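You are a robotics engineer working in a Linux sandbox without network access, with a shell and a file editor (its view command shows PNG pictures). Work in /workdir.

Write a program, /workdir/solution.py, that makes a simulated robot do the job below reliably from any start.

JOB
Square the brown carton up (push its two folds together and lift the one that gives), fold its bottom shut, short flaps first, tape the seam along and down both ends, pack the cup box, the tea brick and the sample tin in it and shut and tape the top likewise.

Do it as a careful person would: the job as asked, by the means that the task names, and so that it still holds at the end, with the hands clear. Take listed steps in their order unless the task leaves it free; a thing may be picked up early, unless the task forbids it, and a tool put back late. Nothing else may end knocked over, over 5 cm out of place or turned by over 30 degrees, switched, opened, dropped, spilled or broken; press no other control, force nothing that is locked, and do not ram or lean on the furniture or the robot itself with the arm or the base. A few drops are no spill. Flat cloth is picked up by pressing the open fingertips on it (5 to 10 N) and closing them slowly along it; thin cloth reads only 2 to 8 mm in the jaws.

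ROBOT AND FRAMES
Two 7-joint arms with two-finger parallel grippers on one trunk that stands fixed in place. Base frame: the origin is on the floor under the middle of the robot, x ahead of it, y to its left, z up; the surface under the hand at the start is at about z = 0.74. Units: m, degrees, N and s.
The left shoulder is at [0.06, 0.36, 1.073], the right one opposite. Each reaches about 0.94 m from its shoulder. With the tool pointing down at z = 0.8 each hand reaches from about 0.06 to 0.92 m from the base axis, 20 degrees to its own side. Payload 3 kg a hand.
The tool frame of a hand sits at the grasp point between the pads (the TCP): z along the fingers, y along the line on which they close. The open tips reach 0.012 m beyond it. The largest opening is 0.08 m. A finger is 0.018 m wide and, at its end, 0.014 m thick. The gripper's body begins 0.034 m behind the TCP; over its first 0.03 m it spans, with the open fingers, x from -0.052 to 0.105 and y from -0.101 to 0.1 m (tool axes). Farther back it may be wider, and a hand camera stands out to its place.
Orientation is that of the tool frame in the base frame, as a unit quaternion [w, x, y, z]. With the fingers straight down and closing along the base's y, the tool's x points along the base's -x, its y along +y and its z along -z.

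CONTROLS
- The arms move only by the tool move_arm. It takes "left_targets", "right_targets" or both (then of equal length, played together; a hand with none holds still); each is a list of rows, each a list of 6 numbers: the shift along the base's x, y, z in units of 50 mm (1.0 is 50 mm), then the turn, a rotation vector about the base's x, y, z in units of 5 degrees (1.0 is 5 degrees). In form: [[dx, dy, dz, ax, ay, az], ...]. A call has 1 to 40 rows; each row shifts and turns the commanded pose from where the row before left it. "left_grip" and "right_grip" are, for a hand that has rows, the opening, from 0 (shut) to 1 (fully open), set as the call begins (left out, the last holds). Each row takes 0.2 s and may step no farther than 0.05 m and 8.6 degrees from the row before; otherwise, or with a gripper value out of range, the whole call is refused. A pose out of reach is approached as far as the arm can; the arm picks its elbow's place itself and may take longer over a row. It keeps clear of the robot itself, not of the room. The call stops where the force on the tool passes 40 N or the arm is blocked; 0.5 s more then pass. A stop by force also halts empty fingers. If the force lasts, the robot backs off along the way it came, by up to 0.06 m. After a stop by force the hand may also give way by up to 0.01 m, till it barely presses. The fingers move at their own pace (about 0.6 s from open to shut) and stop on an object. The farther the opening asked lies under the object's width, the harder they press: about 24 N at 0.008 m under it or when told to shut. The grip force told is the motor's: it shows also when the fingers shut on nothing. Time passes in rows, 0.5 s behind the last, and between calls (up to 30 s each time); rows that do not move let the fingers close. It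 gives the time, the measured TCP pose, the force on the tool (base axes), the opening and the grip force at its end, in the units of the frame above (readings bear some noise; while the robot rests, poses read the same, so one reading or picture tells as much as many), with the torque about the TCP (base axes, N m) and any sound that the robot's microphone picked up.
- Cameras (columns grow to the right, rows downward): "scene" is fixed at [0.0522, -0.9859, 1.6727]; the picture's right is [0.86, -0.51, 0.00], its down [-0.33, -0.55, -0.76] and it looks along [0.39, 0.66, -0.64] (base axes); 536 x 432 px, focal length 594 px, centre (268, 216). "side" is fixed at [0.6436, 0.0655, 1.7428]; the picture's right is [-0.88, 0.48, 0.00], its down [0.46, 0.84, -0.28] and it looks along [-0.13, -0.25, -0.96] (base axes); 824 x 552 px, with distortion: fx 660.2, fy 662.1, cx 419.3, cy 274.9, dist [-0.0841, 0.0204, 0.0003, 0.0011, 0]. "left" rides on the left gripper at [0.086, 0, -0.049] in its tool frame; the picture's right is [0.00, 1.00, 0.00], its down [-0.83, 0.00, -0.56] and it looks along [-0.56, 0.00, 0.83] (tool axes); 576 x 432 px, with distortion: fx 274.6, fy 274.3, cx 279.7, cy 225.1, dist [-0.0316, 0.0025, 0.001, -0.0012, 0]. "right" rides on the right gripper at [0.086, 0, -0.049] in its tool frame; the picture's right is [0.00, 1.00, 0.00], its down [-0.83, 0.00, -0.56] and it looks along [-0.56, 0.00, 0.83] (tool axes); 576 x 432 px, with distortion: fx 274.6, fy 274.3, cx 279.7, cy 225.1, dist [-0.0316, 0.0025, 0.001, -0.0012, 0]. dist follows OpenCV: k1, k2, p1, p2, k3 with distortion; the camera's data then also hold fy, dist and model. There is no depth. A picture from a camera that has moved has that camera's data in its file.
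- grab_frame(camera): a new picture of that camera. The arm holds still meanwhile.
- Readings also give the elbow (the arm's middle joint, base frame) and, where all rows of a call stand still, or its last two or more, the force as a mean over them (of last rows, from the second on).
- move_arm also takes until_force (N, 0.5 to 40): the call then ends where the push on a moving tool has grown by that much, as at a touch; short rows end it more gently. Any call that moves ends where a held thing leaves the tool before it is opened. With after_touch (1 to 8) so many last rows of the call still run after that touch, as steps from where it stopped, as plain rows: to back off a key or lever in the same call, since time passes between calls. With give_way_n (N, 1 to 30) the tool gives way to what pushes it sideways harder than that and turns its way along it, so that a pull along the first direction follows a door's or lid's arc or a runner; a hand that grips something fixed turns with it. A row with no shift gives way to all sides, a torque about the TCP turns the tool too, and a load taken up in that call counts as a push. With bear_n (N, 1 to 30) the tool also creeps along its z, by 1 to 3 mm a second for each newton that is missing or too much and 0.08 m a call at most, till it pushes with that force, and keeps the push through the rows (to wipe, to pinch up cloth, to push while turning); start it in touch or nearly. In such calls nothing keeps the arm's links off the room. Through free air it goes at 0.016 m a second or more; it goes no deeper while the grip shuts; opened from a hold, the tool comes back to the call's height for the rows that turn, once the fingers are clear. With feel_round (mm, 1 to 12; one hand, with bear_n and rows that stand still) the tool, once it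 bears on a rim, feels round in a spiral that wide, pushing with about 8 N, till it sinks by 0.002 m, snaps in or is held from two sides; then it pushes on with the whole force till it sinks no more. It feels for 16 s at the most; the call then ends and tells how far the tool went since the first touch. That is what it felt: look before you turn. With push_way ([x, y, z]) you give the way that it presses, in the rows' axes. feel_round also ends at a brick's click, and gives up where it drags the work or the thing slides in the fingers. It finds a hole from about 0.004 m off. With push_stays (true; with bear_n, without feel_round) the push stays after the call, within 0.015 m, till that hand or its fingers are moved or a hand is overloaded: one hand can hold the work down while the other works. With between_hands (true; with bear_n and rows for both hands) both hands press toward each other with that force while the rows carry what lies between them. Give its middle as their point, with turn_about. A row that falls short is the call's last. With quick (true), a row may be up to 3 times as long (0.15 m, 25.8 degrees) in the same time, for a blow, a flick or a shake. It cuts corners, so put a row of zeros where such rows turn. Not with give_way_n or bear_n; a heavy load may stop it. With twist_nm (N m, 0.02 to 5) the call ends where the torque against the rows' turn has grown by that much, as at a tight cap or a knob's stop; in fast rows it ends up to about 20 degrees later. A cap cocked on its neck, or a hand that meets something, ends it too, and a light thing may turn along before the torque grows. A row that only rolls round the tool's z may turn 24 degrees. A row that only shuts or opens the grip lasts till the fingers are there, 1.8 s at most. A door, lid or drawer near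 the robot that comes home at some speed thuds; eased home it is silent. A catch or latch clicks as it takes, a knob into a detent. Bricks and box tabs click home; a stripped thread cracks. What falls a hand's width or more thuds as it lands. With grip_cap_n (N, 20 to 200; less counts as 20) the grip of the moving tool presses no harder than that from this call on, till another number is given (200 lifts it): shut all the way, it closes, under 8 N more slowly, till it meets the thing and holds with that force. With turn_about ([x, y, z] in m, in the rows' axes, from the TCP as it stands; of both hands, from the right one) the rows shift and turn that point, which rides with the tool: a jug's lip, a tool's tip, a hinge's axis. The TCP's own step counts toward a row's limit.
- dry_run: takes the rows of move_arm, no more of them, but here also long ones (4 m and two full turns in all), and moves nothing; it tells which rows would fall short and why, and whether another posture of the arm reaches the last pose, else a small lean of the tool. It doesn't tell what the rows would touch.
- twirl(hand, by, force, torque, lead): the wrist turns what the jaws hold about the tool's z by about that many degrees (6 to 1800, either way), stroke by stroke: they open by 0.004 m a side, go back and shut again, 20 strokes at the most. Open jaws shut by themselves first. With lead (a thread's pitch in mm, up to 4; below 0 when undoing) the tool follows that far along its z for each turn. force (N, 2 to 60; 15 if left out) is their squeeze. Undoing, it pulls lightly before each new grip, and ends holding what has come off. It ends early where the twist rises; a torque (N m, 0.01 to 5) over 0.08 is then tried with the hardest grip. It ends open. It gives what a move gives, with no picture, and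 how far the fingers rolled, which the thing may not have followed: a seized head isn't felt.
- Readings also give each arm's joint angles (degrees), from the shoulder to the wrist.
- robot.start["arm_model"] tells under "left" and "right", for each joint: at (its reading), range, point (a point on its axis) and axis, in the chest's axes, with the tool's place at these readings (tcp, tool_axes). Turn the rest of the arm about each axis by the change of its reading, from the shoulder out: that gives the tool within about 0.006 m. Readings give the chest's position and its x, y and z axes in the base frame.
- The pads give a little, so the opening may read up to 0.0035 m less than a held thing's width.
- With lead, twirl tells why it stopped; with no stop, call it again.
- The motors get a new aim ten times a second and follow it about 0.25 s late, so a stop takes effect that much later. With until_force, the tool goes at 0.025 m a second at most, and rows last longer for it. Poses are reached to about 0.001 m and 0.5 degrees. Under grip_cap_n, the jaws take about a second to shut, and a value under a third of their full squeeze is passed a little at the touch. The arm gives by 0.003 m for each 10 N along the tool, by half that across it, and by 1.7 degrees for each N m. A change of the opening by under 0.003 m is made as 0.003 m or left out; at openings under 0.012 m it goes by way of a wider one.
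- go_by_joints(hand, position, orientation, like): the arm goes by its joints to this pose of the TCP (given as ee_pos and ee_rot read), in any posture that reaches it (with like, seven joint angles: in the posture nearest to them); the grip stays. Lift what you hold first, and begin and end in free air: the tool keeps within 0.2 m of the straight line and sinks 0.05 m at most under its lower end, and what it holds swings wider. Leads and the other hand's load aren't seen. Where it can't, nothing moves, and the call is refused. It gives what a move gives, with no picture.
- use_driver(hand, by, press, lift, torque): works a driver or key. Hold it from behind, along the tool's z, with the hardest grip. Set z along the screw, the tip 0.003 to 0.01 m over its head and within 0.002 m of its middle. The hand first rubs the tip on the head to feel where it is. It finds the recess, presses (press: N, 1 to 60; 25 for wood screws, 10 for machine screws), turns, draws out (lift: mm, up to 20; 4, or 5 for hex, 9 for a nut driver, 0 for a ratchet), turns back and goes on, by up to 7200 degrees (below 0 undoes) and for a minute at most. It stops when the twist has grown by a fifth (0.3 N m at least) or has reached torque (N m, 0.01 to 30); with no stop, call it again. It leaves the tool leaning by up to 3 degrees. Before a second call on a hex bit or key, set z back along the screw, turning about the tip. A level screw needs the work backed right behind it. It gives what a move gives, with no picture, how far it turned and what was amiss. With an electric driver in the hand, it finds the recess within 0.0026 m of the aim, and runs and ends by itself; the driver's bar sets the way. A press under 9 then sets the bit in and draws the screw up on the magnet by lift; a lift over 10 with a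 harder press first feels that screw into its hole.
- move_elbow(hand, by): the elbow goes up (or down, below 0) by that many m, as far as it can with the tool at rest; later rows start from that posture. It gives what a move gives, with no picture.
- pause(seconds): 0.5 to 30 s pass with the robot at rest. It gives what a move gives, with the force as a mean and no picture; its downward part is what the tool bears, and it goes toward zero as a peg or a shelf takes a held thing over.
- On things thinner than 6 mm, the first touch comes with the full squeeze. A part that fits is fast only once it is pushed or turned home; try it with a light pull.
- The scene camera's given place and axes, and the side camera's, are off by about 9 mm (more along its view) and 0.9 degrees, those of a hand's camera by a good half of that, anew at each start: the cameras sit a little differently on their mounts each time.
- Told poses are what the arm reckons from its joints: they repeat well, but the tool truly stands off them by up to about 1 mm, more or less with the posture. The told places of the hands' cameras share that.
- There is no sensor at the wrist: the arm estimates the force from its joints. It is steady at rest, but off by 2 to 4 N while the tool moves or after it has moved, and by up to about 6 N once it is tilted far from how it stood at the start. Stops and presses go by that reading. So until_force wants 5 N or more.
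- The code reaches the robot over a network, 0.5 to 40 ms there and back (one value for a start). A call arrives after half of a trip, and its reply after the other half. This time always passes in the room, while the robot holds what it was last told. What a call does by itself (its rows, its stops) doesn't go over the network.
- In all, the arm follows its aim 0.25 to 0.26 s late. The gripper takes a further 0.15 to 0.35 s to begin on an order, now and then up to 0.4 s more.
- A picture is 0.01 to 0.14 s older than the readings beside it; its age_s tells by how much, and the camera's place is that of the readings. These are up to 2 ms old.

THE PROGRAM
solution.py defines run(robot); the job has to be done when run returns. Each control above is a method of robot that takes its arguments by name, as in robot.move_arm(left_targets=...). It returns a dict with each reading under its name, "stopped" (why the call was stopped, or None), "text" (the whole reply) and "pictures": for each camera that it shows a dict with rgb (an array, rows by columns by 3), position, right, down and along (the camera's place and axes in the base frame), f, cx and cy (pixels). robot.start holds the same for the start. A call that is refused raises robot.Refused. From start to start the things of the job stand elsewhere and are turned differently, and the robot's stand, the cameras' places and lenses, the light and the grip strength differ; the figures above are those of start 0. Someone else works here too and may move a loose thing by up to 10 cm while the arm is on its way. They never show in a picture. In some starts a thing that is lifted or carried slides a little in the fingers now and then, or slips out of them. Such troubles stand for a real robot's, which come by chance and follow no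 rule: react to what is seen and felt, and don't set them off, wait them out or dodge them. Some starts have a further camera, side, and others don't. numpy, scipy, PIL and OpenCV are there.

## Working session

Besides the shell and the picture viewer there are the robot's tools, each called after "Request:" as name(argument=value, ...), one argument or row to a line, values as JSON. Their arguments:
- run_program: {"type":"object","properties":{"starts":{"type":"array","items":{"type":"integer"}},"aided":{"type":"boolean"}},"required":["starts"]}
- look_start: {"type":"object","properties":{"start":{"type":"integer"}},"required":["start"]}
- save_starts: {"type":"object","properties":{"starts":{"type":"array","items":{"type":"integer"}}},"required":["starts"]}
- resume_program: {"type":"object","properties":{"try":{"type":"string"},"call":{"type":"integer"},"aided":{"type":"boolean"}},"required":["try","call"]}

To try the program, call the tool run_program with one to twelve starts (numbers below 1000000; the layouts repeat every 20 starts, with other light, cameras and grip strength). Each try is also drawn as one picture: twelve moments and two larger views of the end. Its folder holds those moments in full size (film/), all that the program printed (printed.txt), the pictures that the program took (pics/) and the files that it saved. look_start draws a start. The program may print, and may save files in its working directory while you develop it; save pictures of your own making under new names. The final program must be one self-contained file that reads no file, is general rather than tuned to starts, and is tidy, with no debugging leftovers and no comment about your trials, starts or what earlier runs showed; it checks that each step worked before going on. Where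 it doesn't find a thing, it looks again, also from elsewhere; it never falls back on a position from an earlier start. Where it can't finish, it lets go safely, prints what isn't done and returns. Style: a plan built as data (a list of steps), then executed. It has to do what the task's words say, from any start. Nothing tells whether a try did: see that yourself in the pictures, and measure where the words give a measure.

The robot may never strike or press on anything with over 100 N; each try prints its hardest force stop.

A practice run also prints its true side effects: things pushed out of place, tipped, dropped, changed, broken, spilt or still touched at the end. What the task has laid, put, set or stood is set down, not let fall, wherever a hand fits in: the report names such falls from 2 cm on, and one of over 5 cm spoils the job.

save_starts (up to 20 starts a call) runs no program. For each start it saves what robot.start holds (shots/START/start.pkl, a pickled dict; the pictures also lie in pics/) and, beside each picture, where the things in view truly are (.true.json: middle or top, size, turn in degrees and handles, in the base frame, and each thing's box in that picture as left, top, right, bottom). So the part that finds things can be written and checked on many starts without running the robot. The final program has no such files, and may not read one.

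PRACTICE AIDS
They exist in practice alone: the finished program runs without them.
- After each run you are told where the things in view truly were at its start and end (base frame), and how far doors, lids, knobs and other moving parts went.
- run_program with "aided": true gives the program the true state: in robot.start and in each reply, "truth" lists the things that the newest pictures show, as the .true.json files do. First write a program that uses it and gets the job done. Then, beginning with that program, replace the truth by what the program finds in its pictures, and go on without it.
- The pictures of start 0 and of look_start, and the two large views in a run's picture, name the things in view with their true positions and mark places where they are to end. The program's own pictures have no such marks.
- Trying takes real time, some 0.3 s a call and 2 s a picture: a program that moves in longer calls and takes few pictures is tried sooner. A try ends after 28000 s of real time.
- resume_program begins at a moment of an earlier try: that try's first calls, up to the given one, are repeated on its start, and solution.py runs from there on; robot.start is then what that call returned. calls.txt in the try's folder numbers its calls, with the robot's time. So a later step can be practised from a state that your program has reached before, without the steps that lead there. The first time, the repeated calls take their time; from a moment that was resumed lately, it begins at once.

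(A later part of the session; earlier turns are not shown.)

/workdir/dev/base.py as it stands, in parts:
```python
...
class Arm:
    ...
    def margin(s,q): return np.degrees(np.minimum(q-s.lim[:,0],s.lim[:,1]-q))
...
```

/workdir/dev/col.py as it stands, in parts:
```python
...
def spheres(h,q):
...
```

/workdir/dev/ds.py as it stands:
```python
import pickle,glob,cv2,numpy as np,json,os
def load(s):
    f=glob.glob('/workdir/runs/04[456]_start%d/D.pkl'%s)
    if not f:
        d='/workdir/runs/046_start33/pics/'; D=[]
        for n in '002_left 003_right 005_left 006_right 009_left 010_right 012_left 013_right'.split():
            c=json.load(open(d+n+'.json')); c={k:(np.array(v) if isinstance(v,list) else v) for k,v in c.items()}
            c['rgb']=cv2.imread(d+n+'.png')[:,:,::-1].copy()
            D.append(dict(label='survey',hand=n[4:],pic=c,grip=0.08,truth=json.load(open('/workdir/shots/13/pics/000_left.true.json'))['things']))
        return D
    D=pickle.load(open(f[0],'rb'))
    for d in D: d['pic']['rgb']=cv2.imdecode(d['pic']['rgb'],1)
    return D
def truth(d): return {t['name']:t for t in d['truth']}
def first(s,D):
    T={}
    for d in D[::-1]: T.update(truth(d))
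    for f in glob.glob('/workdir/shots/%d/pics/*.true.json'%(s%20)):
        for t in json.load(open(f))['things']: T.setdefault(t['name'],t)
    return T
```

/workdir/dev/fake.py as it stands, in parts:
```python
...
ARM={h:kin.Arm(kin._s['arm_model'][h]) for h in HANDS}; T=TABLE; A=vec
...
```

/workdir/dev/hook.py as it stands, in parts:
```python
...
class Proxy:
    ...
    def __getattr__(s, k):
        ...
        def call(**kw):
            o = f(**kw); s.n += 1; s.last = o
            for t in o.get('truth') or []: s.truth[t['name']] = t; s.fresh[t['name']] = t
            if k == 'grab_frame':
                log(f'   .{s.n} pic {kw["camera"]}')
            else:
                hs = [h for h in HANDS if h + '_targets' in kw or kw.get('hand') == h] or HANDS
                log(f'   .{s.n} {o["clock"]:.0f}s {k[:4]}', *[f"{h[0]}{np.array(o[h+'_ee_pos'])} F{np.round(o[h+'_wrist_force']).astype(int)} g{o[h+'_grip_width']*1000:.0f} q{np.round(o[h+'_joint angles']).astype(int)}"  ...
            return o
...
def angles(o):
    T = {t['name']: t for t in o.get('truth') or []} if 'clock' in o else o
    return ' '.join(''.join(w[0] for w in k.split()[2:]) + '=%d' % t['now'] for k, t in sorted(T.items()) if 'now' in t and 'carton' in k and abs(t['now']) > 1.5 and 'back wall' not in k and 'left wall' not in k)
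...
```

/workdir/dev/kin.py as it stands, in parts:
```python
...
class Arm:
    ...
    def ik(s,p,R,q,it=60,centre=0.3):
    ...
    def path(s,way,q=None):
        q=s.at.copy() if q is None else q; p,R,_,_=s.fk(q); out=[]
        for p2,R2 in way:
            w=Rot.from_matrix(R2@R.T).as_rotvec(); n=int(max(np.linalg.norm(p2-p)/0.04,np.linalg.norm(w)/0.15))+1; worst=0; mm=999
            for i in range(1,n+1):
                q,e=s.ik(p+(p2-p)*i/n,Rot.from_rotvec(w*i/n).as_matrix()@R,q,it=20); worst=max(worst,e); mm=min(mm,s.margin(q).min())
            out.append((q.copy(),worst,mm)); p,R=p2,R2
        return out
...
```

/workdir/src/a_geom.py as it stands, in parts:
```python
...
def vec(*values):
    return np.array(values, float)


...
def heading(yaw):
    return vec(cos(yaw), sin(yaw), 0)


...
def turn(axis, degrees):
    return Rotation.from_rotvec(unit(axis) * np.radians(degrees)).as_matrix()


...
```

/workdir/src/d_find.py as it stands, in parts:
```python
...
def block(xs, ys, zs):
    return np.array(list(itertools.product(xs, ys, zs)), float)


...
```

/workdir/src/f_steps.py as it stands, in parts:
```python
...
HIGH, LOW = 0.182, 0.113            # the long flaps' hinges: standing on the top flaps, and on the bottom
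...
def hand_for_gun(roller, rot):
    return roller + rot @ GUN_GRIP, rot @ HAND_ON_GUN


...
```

View /workdir/runs/047_start21/film.png

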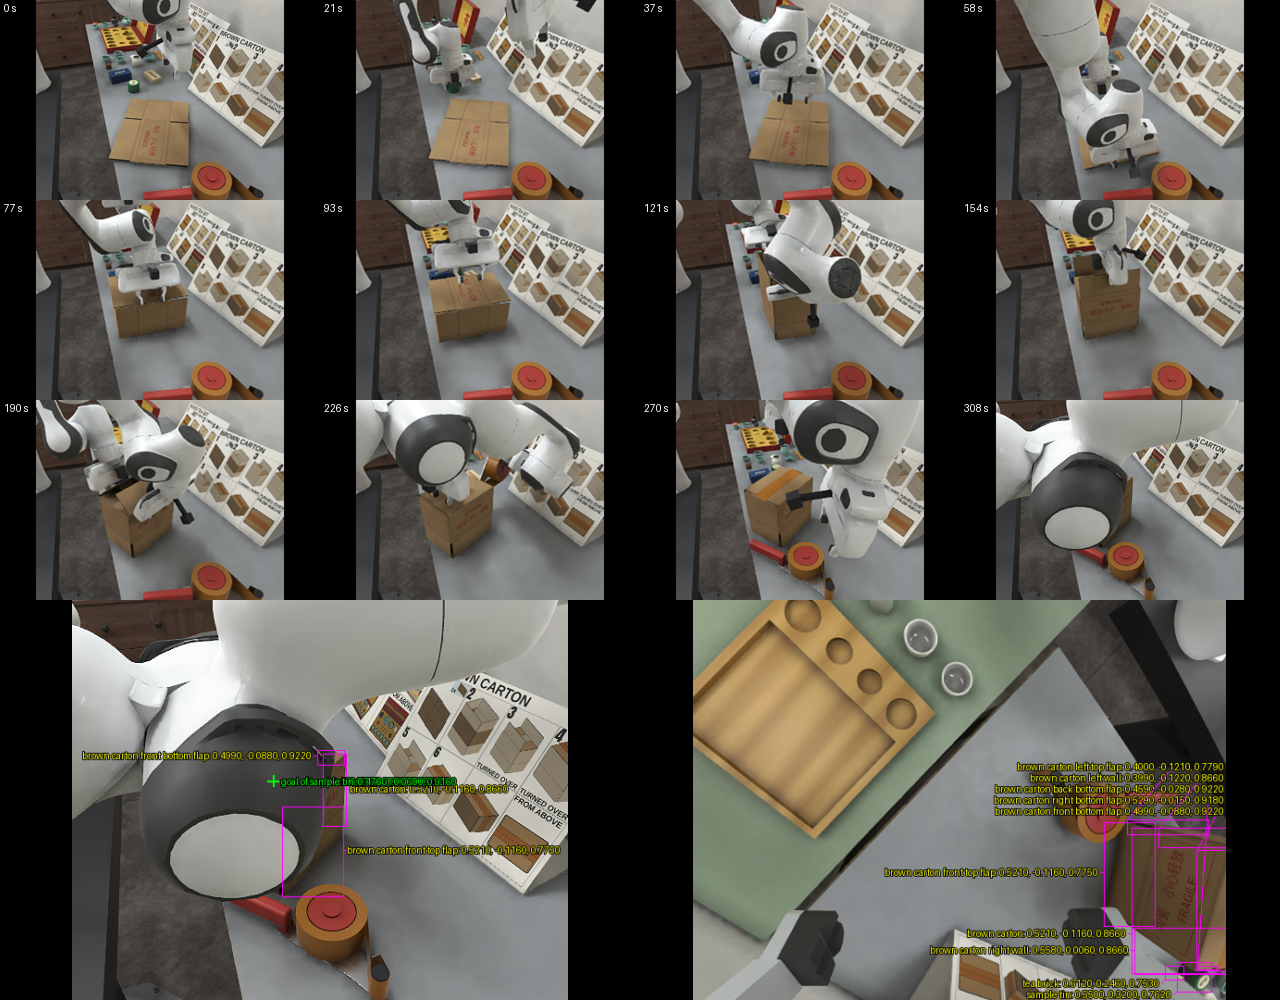

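```bash
cd /workdir; sed -i 's/, angles(o))$/, changed(o))/' dev/hook.py; cat >> dev/hook.py <<'EOF'
_was = {}
def changed(o):
    out = []
    for w in angles(o).split():
        k, v = w.split('=')
        if abs(int(v) - _was.get(k, 0)) > 1: out.append(w); _was[k] = int(v)
    return ' '.join(out)
EOF
awk '/^STEP 9/{c++} c==1' runs/047_start24/log.txt | sed 's/bbf.*//' | cut -c1-200 | sed -n 16,42p; python3 -c "
import pickle
s=pickle.load(open('shots/0/start.pkl','rb')); print(s['arm_model']['right']['range'])"; ls runs/047_start24/pics | tr '\n' ' '
```

```text
   .170 268s move l[ 0.405 -0.137  0.936] F[-2  0 10] g47 q[ 52  19   3 114  -2  47 -93]   
   .171 272s move r[0.67  0.023 1.023] F[ 2  2 -3] g22 q[  8  52   9  77  89 102  82]   
   .172 273s move r[0.663 0.019 1.013] F[ 1  2 -3] g22 q[  8  52   9  79  88 102  80]   
   .173 276s move r[0.658 0.016 1.013] F[ 6  4 -3] g22 q[  8  51   9  80  88 102  78]   
   .174 279s move r[0.659 0.016 1.068] F[ 7  6 -4] g22 q[  7  46  10  82  89 102  83]  rip, rip 
   .175 284s move r[ 0.575 -0.034  1.131] F[ 2  3 -3] g22 q[  1  30  12 101  85 111  55]   
   .176 288s move r[ 0.575 -0.033  1.123] F[3 2 2] g22 q[  1  30  12 100  85 111  54]  rip 
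   .177 289s move r[ 0.56  -0.043  1.124] F[2 3 2] g22 q[  0  28  11 104  84 112  51]   
   .178 292s move l[0.417 0.106 1.094] F[ 0 -1  0] g48 q[  42  -20   -6  136   -2   64 -112]   
   .179 301s move r[ 0.371 -0.156  1.084] F[1 2 3] g22 q[ -7   7   9 135  61 121 -16]  rip, rip, rip, rip 
   .180 307s move r[ 0.236 -0.238  1.033] F[2 3 1] g22 q[-12  -5   3 156  41 118 -51]  rip, rip, rip, rip 
   .181 308s move l[ 0.52  -0.067  0.985] F[1 0 2] g68 q[  47   19   -5  106    2   55 -107]   
   .182 310s move l[ 0.521 -0.068  0.936] F[-2  1 15] g68 q[  47   23   -4  109    2   49 -107]   
   .183 312s move r[ 0.221 -0.251  1.014] F[ 24  10 -11] g24 q[-13  -4   2 158  38 115 -54]  rip 
   .184 315s move r[ 0.23  -0.241  1.015] F[-5 -1 -3] g24 q[-12  -2   3 157  40 116 -53]  rip 
   .185 318s move r[ 0.228 -0.241  0.96 ] F[-6 -2 -2] g24 q[-11   8   3 156  39 108 -60]  rip 
   .186 322s move r[ 0.234 -0.239  0.997] F[ 2  2 -4] g24 q[-12   4   2 156  42 114 -38]   
   .187 323s move r[ 0.241 -0.235  1.131] F[ 1  3 -4] g23 q[-13 -18   0 156  50 132 -17]  snap 
   .188 325s move r[ 0.402 -0.43   1.19 ] F[ 1  2 -3] g23 q[-20  14 -10 108  39 154 -22]   
   .189 326s move l[ 0.52  -0.067  1.094] F[ 0 -1  1] g68 q[  45   13   -2   98    0   69 -106]   
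   .190 331s move r[ 0.482 -0.557  0.789] F[-1  0 -4] g22 q[-15  23  -7 135 -12  34 -30]   
   .191 332s move r[ 0.483 -0.556  0.783] F[ 0  0 -3] g22 q[-16  24  -7 135 -11  32 -31] stopped in row 6 (right hand): the force on the tool changed  
   .192 334s move r[ 0.482 -0.556  0.783] F[-1  0 -1] g48 q[-15  24  -7 135 -12  33 -30]   
   .193 335s move r[ 0.48  -0.556  0.969] F[0 1 0] g48 q[-14   0  -8 132 -11  60 -31]   
   .194 338s move l[0.486 0.091 1.173] F[0 0 0] g80 q[ 39  -8  -7 112   2  79 -59] r[ 0.487 -0.295  1.173] F[ 0  0 -1] g80 q[  7 -21   1 125   1  80 -82]   
   .195 pic left
   .196 pic right
[[-164.0, 164.0], [-99.0, 99.0], [-164.0, 164.0], [6.0, 174.0], [-164.0, 164.0], [-33.0, 179.0], [-209.0, 119.0]]
000_left.json 000_left.png 000_right.json 000_right.png 000_scene.json 000_scene.png 000_side.json 000_side.png 002_left.json 002_left.png 003_right.json 003_right.png 005_left.json 005_left.png 006_right.json 006_right.png 009_left.json 009_left.png 010_right.json 010_right.png 012_left.json 012_left.png 013_right.json 013_right.png 017_left.json 017_left.png 030_left.json 030_left.png 044_left.json 044_left.png 059_left.json 059_left.png 060_right.json 060_right.png 069_left.json 069_left.png 070_right.json 070_right.png 080_left.json 080_left.png 081_right.json 081_right.png 090_left.json 090_left.png 091_right.json 091_right.png 130_left.json 130_left.png 131_right.json 131_right.png 141_left.json 141_left.png 142_right.json 142_right.png 144_left.json 144_left.png 145_right.json 145_right.png 156_left.json 156_left.png 157_right.json 157_right.png 165_left.json 165_left.png 166_right.json 166_right.png 176_left.json 176_left.png 177_right.json 177_right.png 186_left.json 186_left.png 187_right.json 187_right.png 190_right.json 190_right.png 230_left.json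 230_left.png 231_right.json 231_right.png 239_left.json 239_left.png 240_right.json 240_right.png 250_left.json 250_left.png 251_right.json 251_right.png 253_left.json 253_left.png 254_right.json 254_right.png 264_left.json 264_left.png 265_right.json 265_right.png 
```

```bash
cd /workdir; cat dev/col.py; cat tmp/f1.py; cat dev/kin.py | head -20
```

```text
def boxpts(x0,x1,y0,y1,z0,z1,d=0.012):
    g=[np.linspace(a,b,int(abs(b-a)/d)+2) for a,b in((x0,x1),(y0,y1),(z0,z1))]
    P=np.stack(np.meshgrid(*g,indexing='ij'),-1); m=np.ones(P.shape[:3],bool); m[1:-1,1:-1,1:-1]=False
    return P[m]
BODY=np.vstack([boxpts(-.022,.022,-.101,.101,-.06,-.037),boxpts(-.03,.03,-.101,.101,-.1,-.06),boxpts(-.052,-.02,-.017,.017,-.078,-.047),
    boxpts(.068,.105,-.017,.017,-.068,-.034),boxpts(.03,.07,-.008,.008,-.095,-.06),
    np.array([[.046*np.cos(a),.046*np.sin(a),z] for a in np.arange(0,6.28,.3) for z in(-.105,-.12,-.14,-.16)])])
def fingerpts(w):
    return np.vstack([boxpts(-.009,.009,s*w/2,s*(w/2+.014),-.012,.012,.007) for s in(1,-1)]+[boxpts(-.0105,.0105,s*w/2,s*(w/2+.026),-.037,-.022,.007) for s in(1,-1)])
def spheres(h,q):
    p,R,P,W=ARM[h].fk(q); z=R[:,2]; S=[]
    for t in(.17,.21,.25): S.append((*(p-z*t),.052))
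    S.append((*P[5],.06))
    e=P[5]-W[4]*0.384*np.sign(np.dot(W[4],P[5]-P[3]))
    side=W[5]*(1 if h=='right' else -1)
    for t in np.linspace(0,1,7): S.append((*(P[5]+(e-P[5])*t),.06))
    S.append((*P[3],.07))
    for t in np.linspace(0,1,4): S.append((*(P[0]+(P[2]-P[0])*t),.07))
    return np.array(S)
def sdbox(P,c,R,half):
    d=np.abs((P-c)@R)-half
    return np.linalg.norm(np.maximum(d,0),axis=1)+np.minimum(d.max(1),0)
def leaf(P,x0):
    d=(x0-P[:,0])*sin(55)+(P[:,2]-T)*cos(55)
    return np.maximum(d,P[:,2]-T-0.265)
def armarm(ql,qr):
    o=[]
    for h,q in(('left',ql),('right',qr)):
        p,R,_,_=ARM[h].fk(q); B=BODY[::3]@R.T+p
        o.append(np.vstack([np.c_[B,np.zeros(len(B))],spheres(h,q)]))
    a,b=o
    return (np.linalg.norm(a[:,None,:3]-b[None,:,:3],axis=2)-a[:,None,3]-b[None,:,3]).min()
def solve(h,p,R,q=None):
    """elbow-up ik reached from above"""
    arm=ARM[h]
    if q is not None: return arm.ik(p,R,q,it=25)
    best=None; sg=1 if h=='right' else -1; az=np.degrees(np.arctan2(sg*p[1]+0.36,p[0]-0.06))
    for q7 in(-150,-45,60):
        for q5 in(-50,50):
            q,e=arm.ik(p,R,np.radians([az,10,0,115,q5,55,q7]),it=60)
            sc=e*1000-min(arm.margin(q).min(),30)+0.1*abs(np.degrees(q[2]))+0.1*abs(np.degrees(q[4]))
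            if best is None or sc<best[0]: best=(sc,q,e)
    return best[1],best[2]
exec(open('/workdir/dev/fake.py').read())
for i in map(int,sys.argv[1:]):
    print(i,PLAN[i].text,'(err mm/margin/q6/armarm cm) for y=-.2,-.15,-.1,0,.06,.12')
    for x in (0.43,0.48,0.53):
        out=''
        for y in (-0.2,-0.15,-0.1,0,0.06,0.12):
            L=sim(i,x,y)
            e=max(max(l[2].values()) for l in L); m=min(ARM[h].margin(l[1][h]).min() for l in L for h in HANDS); q6=min(np.degrees(l[1][h][5]) for l in L for h in HANDS)
            aa=min(armarm(l[1]['left'],l[1]['right']) for l in L[::4])
            out+=' | %2.0f %2.0f %3.0f %2.0f'%(e*1000,m,q6,aa*100)
        print(x,out,flush=True)
import numpy as np, pickle
from scipy.spatial.transform import Rotation as Rot
_s=pickle.load(open('/workdir/shots/15/start.pkl','rb'))
class Arm:
    def __init__(s,m,chest=np.array([0,0,1.073])):
        s.at=np.radians(m['at']); s.lim=np.radians(m['range']); s.pt=np.array(m['point'])+chest
        s.ax=np.array(m['axis']); s.ax/=np.linalg.norm(s.ax,axis=1)[:,None]
        s.tcp=np.array(m['tcp'])+chest; s.R0=Rot.from_matrix(np.array(m['tool_axes']).T).as_matrix()
        s.K=[np.array([[0,-a[2],a[1]],[a[2],0,-a[0]],[-a[1],a[0],0]]) for a in s.ax]
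    def fk(s,q):
        R=np.eye(3); t=np.zeros(3); P=np.zeros((7,3)); W=np.zeros((7,3))
        for i in range(7):
            P[i]=R@s.pt[i]+t; W[i]=R@s.ax[i]; d=q[i]-s.at[i]; K=s.K[i]
            Ri=np.eye(3)+np.sin(d)*K+(1-np.cos(d))*K@K
            t=t+R@(s.pt[i]-Ri@s.pt[i]); R=R@Ri
        return R@s.tcp+t,R@s.R0,P,W
    def ik(s,p,R,q,it=60,centre=0.3):
        q=q.copy(); mid=s.lim.mean(1); half=(s.lim[:,1]-s.lim[:,0])/2
        for k in range(it):
            pp,RR,P,W=s.fk(q)
```

View /workdir/runs/047_start24/film.png

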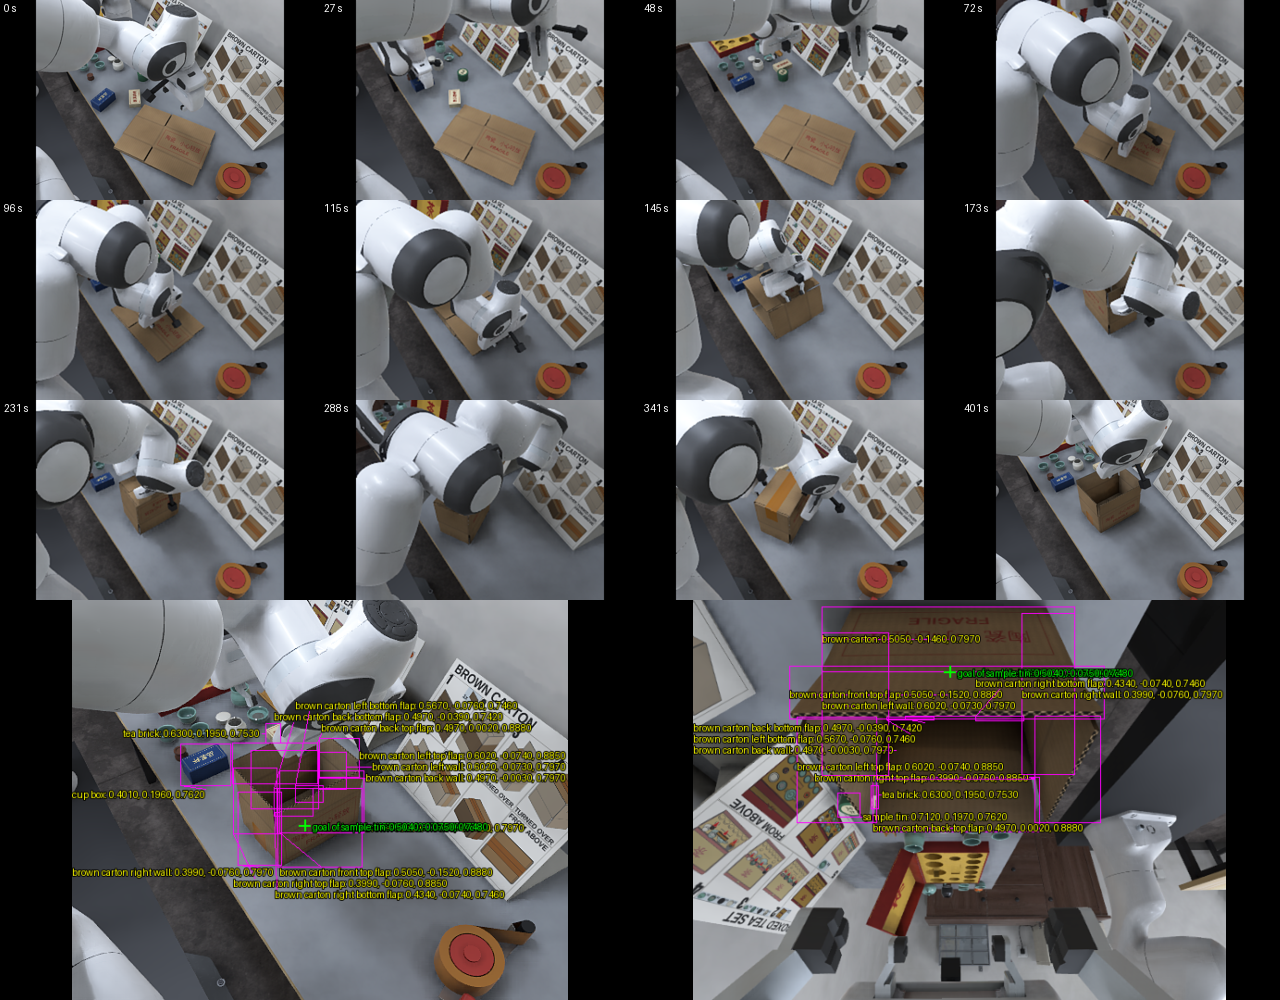

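```bash
cd /workdir; cat > tmp/g1.py <<'EOF'
exec(open('/workdir/dev/fake.py').read())
HEND=block((-0.297,-0.25),(0.022,0.046),(-0.016,0.016))
def ev(x,y,yaw,H,pf,pn):
    u=heading(yaw); c=vec(x,y,T+H+0.002)
    key=[(0.14,0.08,90),(0.14,0.05,pf),(0.127,-0.05,pf),(0.115,-0.06,pf),(0.115,0,pf),(0.1,0.015,90),(0.053,0.011,65),(0.015,0.011,42),(-0.065,0.011,max(28,pn)),(-0.12,0.005,pn),(-0.116,-0.06,pn),(-0.135,-0.078,42),(-0.135,0.05,45)]
    q=np.radians([0,30,10,100,80,110,55]); m=[];cl=[];Q=[]
    for a,h,p in key:
        R=turn(Z,yaw)@turn(Y,p)@turn(X,90); o=c+u*a+Z*h
        q,e=ARM['right'].ik(*hand_for_gun(o,R),q,it=25); m.append(ARM['right'].margin(q).min()-e*2000); Q.append(np.degrees(q))
        P=HEND@R.T+o; S=spheres('right',q)[4:]; S=np.vstack([S,[[0.06,-0.36,z,0.08] for z in np.arange(0.75,1.08,0.03)]])
        cl.append((np.linalg.norm(P[:,None]-S[None,:,:3],axis=2)-S[:,3]).min())
    return min(m[:6]),min(m[6:]),min(cl),max(k[3] for k in Q)
if __name__=='__main__':
  print('ref',ev(0.46,-0.1,30,HIGH,118,20))
  for pf,pn in((100,20),(100,28)):
   for yaw in (0,15,30):
    print('pf',pf,'pn',pn,'yaw',yaw,' far/near margin/clear cm; y=-.15,-.1,-.05,0,.05')
    for x in (0.43,0.47,0.51):
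        print(x,*['| %3.0f %3.0f %3.0f'%(min(r[0] for r in rr),min(r[1] for r in rr),100*min(r[2] for r in rr)) for y in(-0.15,-0.1,-0.05,0,0.05) for rr in [[ev(x,y,yaw,H,pf,pn) for H in(HIGH,LOW)]]],flush=True)
EOF
time python3 tmp/g1.py
```

```text
ref (np.float64(28.731172169906984), np.float64(13.89228980623378), np.float64(0.005348833183095716), np.float64(160.07196336024606))
pf 100 pn 20 yaw 0  far/near margin/clear cm; y=-.15,-.1,-.05,0,.05
0.43 |  44 -748   9 |  45 -1678  15 |  47 -1638   3 |  50 -161  13 |  52   1  15
0.47 |  52 -305  11 |  53 -361  13 |  55 -193  13 |  55 -52  15 |  51   5  15
0.51 |  54 -91  12 |  53 -93  14 |  52 -39  14 |  49   3  15 |  46   9  15
pf 100 pn 20 yaw 15  far/near margin/clear cm; y=-.15,-.1,-.05,0,.05
0.43 |  54 -66   1 |  55 -111   6 |  55 -129  11 |  53 -94  13 |  49 -10  14
0.47 |  53   3   2 |  52   0   7 |  50   0  11 |  47   2  13 |  44   6  14
0.51 |  47   9   4 |  46   7   8 |  44   7  11 |  41   9  12 |  38  12  14
pf 100 pn 20 yaw 30  far/near margin/clear cm; y=-.15,-.1,-.05,0,.05
0.43 |  52  12  -4 |  51   9  -2 |  48   8   3 |  45   8   8 |  41   9  11
0.47 |  47  18  -1 |  45  16   1 |  42  14   5 |  39  14   9 |  34  16  11
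0.51 |  39  25   3 |  37  22   5 |  34  21   8 |  30  21  11 |  23  22  12
pf 100 pn 28 yaw 0  far/near margin/clear cm; y=-.15,-.1,-.05,0,.05
0.43 |  44 -730  10 |  45 -1610   1 |  47 -959  -4 |  50 -141  13 |  52   1  15
0.47 |  52 -239  12 |  53 -268  14 |  55 -161  13 |  55 -33  15 |  51   5  15
0.51 |  54 -62  12 |  53 -64  14 |  52 -15  14 |  49   4  15 |  46  10  15
pf 100 pn 28 yaw 15  far/near margin/clear cm; y=-.15,-.1,-.05,0,.05
0.43 |  54 -37   2 |  55 -82   7 |  55 -99  12 |  53 -66  13 |  49   1  14
0.47 |  53   4   3 |  52   2   8 |  50   2  11 |  47   3  13 |  44   7  14
0.51 |  47  11   6 |  46   9  10 |  44   9  11 |  41  10  12 |  38  13  14
pf 100 pn 28 yaw 30  far/near margin/clear cm; y=-.15,-.1,-.05,0,.05
0.43 |  52  13  -2 |  51  11   0 |  48   9   4 |  45   9   9 |  41  11  11
0.47 |  47  20   1 |  45  17   3 |  42  16   7 |  39  16  10 |  34  17  11
0.51 |  39  26   5 |  37  24   7 |  34  23   9 |  30  23  11 |  23  24  12
real	0m11.855s
user	0m11.464s
sys	0m0.198s
```

```bash
cd /workdir; awk '/^STEP 2/{c++} /^STEP 3/{c++} c==1' runs/047_start24/log.txt | sed 's/rw=2//; s/ q\[[^]]*\]//g' | grep -v -E "pic|locate" | cut -c1-130 | head -22;  awk '/^STEP 3/{c++} /^STEP 4/{c++} c==1' runs/047_start24/log.txt | sed 's/ q\[[^]]*\]//g; s/move //' | grep -v -E "pic|locate" | cut -c1-130 | head -34
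```

```text
STEP 2 lay the flat carton ready call 45 t=61
   .46 63s move l[ 0.497 -0.007  1.173] F[0 0 1] g80 r[ 0.496 -0.394  1.173] F[0 0 0] g80   
   .47 65s go_b l[ 0.495 -0.007  1.173] F[ 0 -1  0] g80   
   .48 66s go_b r[ 0.495 -0.393  1.173] F[-1 -1  1] g80   
  SEE carton 0.469 -0.236 -61.9 q0.97 [] err (array([-0.1, -1.6]), np.float64(0.1))  cpu 0.3
   .51 69s move r[ 0.482 -0.262  0.9  ] F[ 0 -1 -1] g80   
   .52 70s move r[ 0.483 -0.263  0.773] F[-1  0  0] g80   
   .53 72s move r[ 0.483 -0.263  0.764] F[-1  0  1] g80 stopped in row 8 (right hand): the force on the tool changed  
   .54 75s move r[ 0.501 -0.153  0.764] F[ 0 -3  8] g80   
   .55 76s move r[ 0.5   -0.153  0.842] F[0 0 0] g80   
   .56 78s move l[0.526 0.069 1.173] F[ 0 -1  0] g80 r[ 0.526 -0.317  1.173] F[0 0 0] g80   
  SEE carton 0.491 -0.143 -70.8 q0.94 [] err (array([-0.4, -2. ]), np.float64(0.2))  cpu 0.3
   .59 81s move r[ 0.501 -0.172  0.9  ] F[0 0 0] g80   
   .60 82s move r[ 0.502 -0.172  0.774] F[0 0 0] g80   
   .61 84s move r[ 0.502 -0.172  0.764] F[ 0 -1  0] g80 stopped in row 7 (right hand): the force on the tool changed  
   .62 87s move r[ 0.5   -0.153  0.764] F[ 0 -4  5] g80   
   .63 88s move r[ 0.499 -0.153  0.842] F[-1 -1  0] g80   
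   .64 91s move l[0.526 0.07  1.173] F[ 0 -1  1] g80 r[ 0.525 -0.316  1.173] F[ 0  1 -1] g80   
   .65 92s go_b r[ 0.526 -0.315  1.173] F[0 0 0] g80   
  SEE carton 0.497 -0.125 -85.1 q0.92 [] err (array([-0.6, -1.9]), np.float64(-0.1))  cpu 0.3
   .68 94s move r[ 0.5   -0.155  0.9  ] F[-1  0 -1] g80   
   .69 96s move r[ 0.5   -0.155  0.772] F[-1  0  1] g80   
STEP 3 square the carton up call 75 t=102
   .76 105s l[0.495 0.062 0.77 ] F[-1  0  0] g48 r[ 0.501 -0.312  0.775] F[0 0 0] g48   rw=2
   .77 108s l[0.495 0.062 0.753] F[1 0 1] g48 stopped in row 11 (left hand): the force on the tool changed  rw=2
   .78 109s r[ 0.501 -0.313  0.76 ] F[ 1 -1  2] g48   rw=2
   .79 112s r[ 0.501 -0.294  0.76 ] F[ 1 -1 -1] g48 stopped in row 9 (right hand): the force on the tool changed  rw=2
   .80 113s l[0.496 0.065 0.753] F[-4 30  8] g48 r[ 0.5   -0.293  0.761] F[  2 -30   1] g48   rw=2
   .81 114s l[0.496 0.065 0.753] F[-4 30  8] g48 r[ 0.501 -0.292  0.775] F[  2 -32   2] g48   rw=8
   .82 115s l[0.496 0.065 0.753] F[-2 17  6] g48 r[ 0.501 -0.288  0.792] F[  0 -19   2] g48   rw=15
   .83 116s l[0.496 0.066 0.753] F[ 0 10  1] g48 r[ 0.501 -0.283  0.807] F[  1 -12   3] g48   rw=21
   .84 117s l[0.496 0.067 0.753] F[0 8 3] g48 r[ 0.501 -0.27   0.83 ] F[-1 -9  2] g48   rw=31
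   .85 118s l[0.496 0.067 0.753] F[0 6 2] g48 r[ 0.5   -0.253  0.851] F[-2 -7  2] g48   rw=41
   .86 119s l[0.496 0.067 0.753] F[-3  7  2] g48 r[ 0.5   -0.233  0.869] F[-1 -7  4] g48   rw=51
   .87 120s l[0.496 0.068 0.753] F[-2  8  2] g48 r[ 0.499 -0.219  0.878] F[ -2 -10   4] g48   rw=58
   .88 121s l[0.497 0.071 0.755] F[-3 16  4] g48 r[ 0.499 -0.209  0.884] F[ -1 -14   5] g48   rw=62
   .89 122s l[0.497 0.074 0.756] F[0 5 6] g48   rw=64
   .90 124s l[0.496 0.082 0.759] F[0 3 2] g48 r[ 0.5   -0.193  0.89 ] F[-1 -9 13] g48   rw=69
   .91 125s l[0.495 0.089 0.764] F[1 0 2] g48 r[ 0.499 -0.179  0.894] F[-4 -7 24] g48   rw=75
   .92 126s l[0.495 0.097 0.769] F[0 0 0] g48 r[ 0.5   -0.165  0.896] F[-2 -6 23] g48   rw=81
   .93 127s l[0.495 0.105 0.773] F[ 0 -2  2] g48 r[ 0.499 -0.152  0.897] F[-4 -4 30] g48   rw=87
   .94 130s l[0.493 0.264 1.054] F[ 0 -1  1] g48   rw=87
   .95 132s r[ 0.499 -0.141  0.898] F[ 0 -1 16] g48   rw=91
   .96 133s r[ 0.499 -0.127  0.897] F[ 2  1 12] g48   rw=97
   .97 134s r[ 0.498 -0.116  0.895] F[ 1  2 11] g48   rw=102
   .98 135s r[ 0.498 -0.104  0.893] F[ 3  2 11] g48   rw=107
   .99 137s r[ 0.497 -0.091  0.888] F[2 4 8] g48   rw=113
   .100 138s r[ 0.496 -0.079  0.882] F[0 5 7] g48   rw=118
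   .101 139s r[ 0.495 -0.068  0.875] F[-1  3  5] g48   rw=124
   .102 141s r[ 0.495 -0.056  0.865] F[1 1 2] g48   rw=131
   .103 142s r[ 0.496 -0.046  0.858] F[-2 -6 14] g48   rw=135
   .104 145s r[ 0.495 -0.12   0.893] F[0 0 0] g48   rw=107
   .105 146s r[ 0.496 -0.141  0.973] F[-1  0 -1] g48   rw=85
   .106 149s l[0.527 0.119 1.173] F[1 0 0] g80 r[ 0.524 -0.269  1.168] F[0 1 1] g80   rw=85
   .107 150s go_b r[ 0.525 -0.27   1.173] F[ 0 -1  0] g80   rw=85
  SEE carton 0.496 -0.071 1.6 q0.85 [85.] err (array([ 0.2, -2.6]), np.float64(0.2)) rw=85 cpu 1.1
```

```bash
cd /workdir; python3 - <<'EOF'
import sys; sys.path.insert(0,'dev')
from ds import *
for s in range(20,40):
    T={}
    for d in load(s):
        for t in d['truth'] or []: T.setdefault(t['name'],t)
    c=T.get('brown carton'); g=T.get('red tape gun')
    print(s,c and (c['centre'][:2],c['yaw']),g and (g['centre'][:2],g['yaw']))
EOF
sed -i 's/^exec(open(.\/workdir\/dev\/col.py.).read())/&/' dev/fake.py; cat > tmp/g2.py <<'EOF'
exec(open('/workdir/tmp/g1.py').read().split("if __name__")[0])
for yaw in (22,26,30):
    print('yaw',yaw,' near margin/clear cm; y=-.1,-.075,-.05,-.025,0,.03')
    for x in (0.41,0.43,0.45,0.47,0.50):
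        print(x,*['| %3.0f %3.0f'%(min(min(r[:2]) for r in rr),100*min(r[2] for r in rr)) for y in(-0.1,-0.075,-0.05,-0.025,0,0.03) for rr in [[ev(x,y,yaw,H,100,25) for H in(HIGH,LOW)]]],flush=True)
EOF
python3 tmp/g2.py
```

```text
20 ([0.513, -0.225], -171.0) ([0.454, -0.548], 5.0)
21 ([0.546, -0.034], -115.0) ([0.553, -0.388], -12.0)
22 ([0.546, -0.23], -164.0) ([0.56, -0.545], 11.0)
23 ([0.537, 0.001], -110.0) ([0.487, -0.322], 5.0)
24 ([0.436, -0.173], -62.0) ([0.521, -0.528], 16.0)
25 ([0.433, 0.02], -72.0) ([0.472, -0.306], -7.0)
26 ([0.387, -0.196], -69.0) ([0.457, -0.536], 1.0)
27 ([0.553, -0.133], -88.0) ([0.553, -0.468], 6.0)
28 ([0.483, 0.077], -83.0) ([0.477, -0.407], 0.0)
29 ([0.494, -0.015], -83.0) ([0.62, -0.429], 11.0)
30 ([0.517, -0.262], -91.0) ([0.52, -0.601], 5.0)
31 ([0.501, -0.207], -127.0) ([0.465, -0.579], 11.0)
32 ([0.48, -0.124], 12.0) ([0.536, -0.42], 24.0)
33 ([0.484, -0.242], -135.0) None
34 ([0.601, -0.07], -146.0) ([0.601, -0.411], 10.0)
35 ([0.5, 0.001], -93.0) ([0.572, -0.359], -1.0)
36 ([0.52, -0.174], -98.0) ([0.45, -0.528], 14.0)
37 ([0.519, -0.177], -64.0) ([0.525, -0.506], 3.0)
38 ([0.468, -0.164], -106.0) ([0.493, -0.546], 6.0)
39 ([0.523, -0.062], -117.0) ([0.458, -0.409], -5.0)
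yaw 22  near margin/clear cm; y=-.1,-.075,-.05,-.025,0,.03
0.41 | -27   2 | -41   5 | -48   7 | -47  10 | -36  11 | -10  12
0.43 |   2   3 |   1   5 |   1   7 |   1  10 |   1  11 |   3  12
0.45 |   5   3 |   4   6 |   4   8 |   4  10 |   5  11 |   6  12
0.47 |   8   4 |   8   6 |   8   9 |   8  11 |   8  11 |   9  12
0.5 |  13   6 |  13   8 |  13  10 |  13  11 |  13  11 |  14  12
yaw 26  near margin/clear cm; y=-.1,-.075,-.05,-.025,0,.03
0.41 |   2   0 |   2   3 |   1   5 |   1   7 |   2  10 |   3  11
0.43 |   6   1 |   5   3 |   5   5 |   5   8 |   5  10 |   6  11
0.45 |   9   2 |   8   4 |   8   6 |   8   8 |   8  10 |   9  11
0.47 |  12   3 |  12   5 |  11   7 |  11   9 |  12  11 |  13  11
0.5 |  17   5 |  17   7 |  16   9 |  16  11 |  17  11 |  18  12
yaw 30  near margin/clear cm; y=-.1,-.075,-.05,-.025,0,.03
0.41 |   7  -2 |   6   1 |   5   3 |   5   5 |   5   8 |   6  10
0.43 |  10  -1 |   9   2 |   9   4 |   8   6 |   9   8 |  10  10
0.45 |  13   1 |  12   3 |  12   5 |  12   7 |  12   9 |  13  11
0.47 |  17   3 |  16   4 |  15   6 |  15   8 |  15  10 |  16  11
0.5 |  22   5 |  21   6 |  20   8 |  20  10 |  20  11 |  21  11
```

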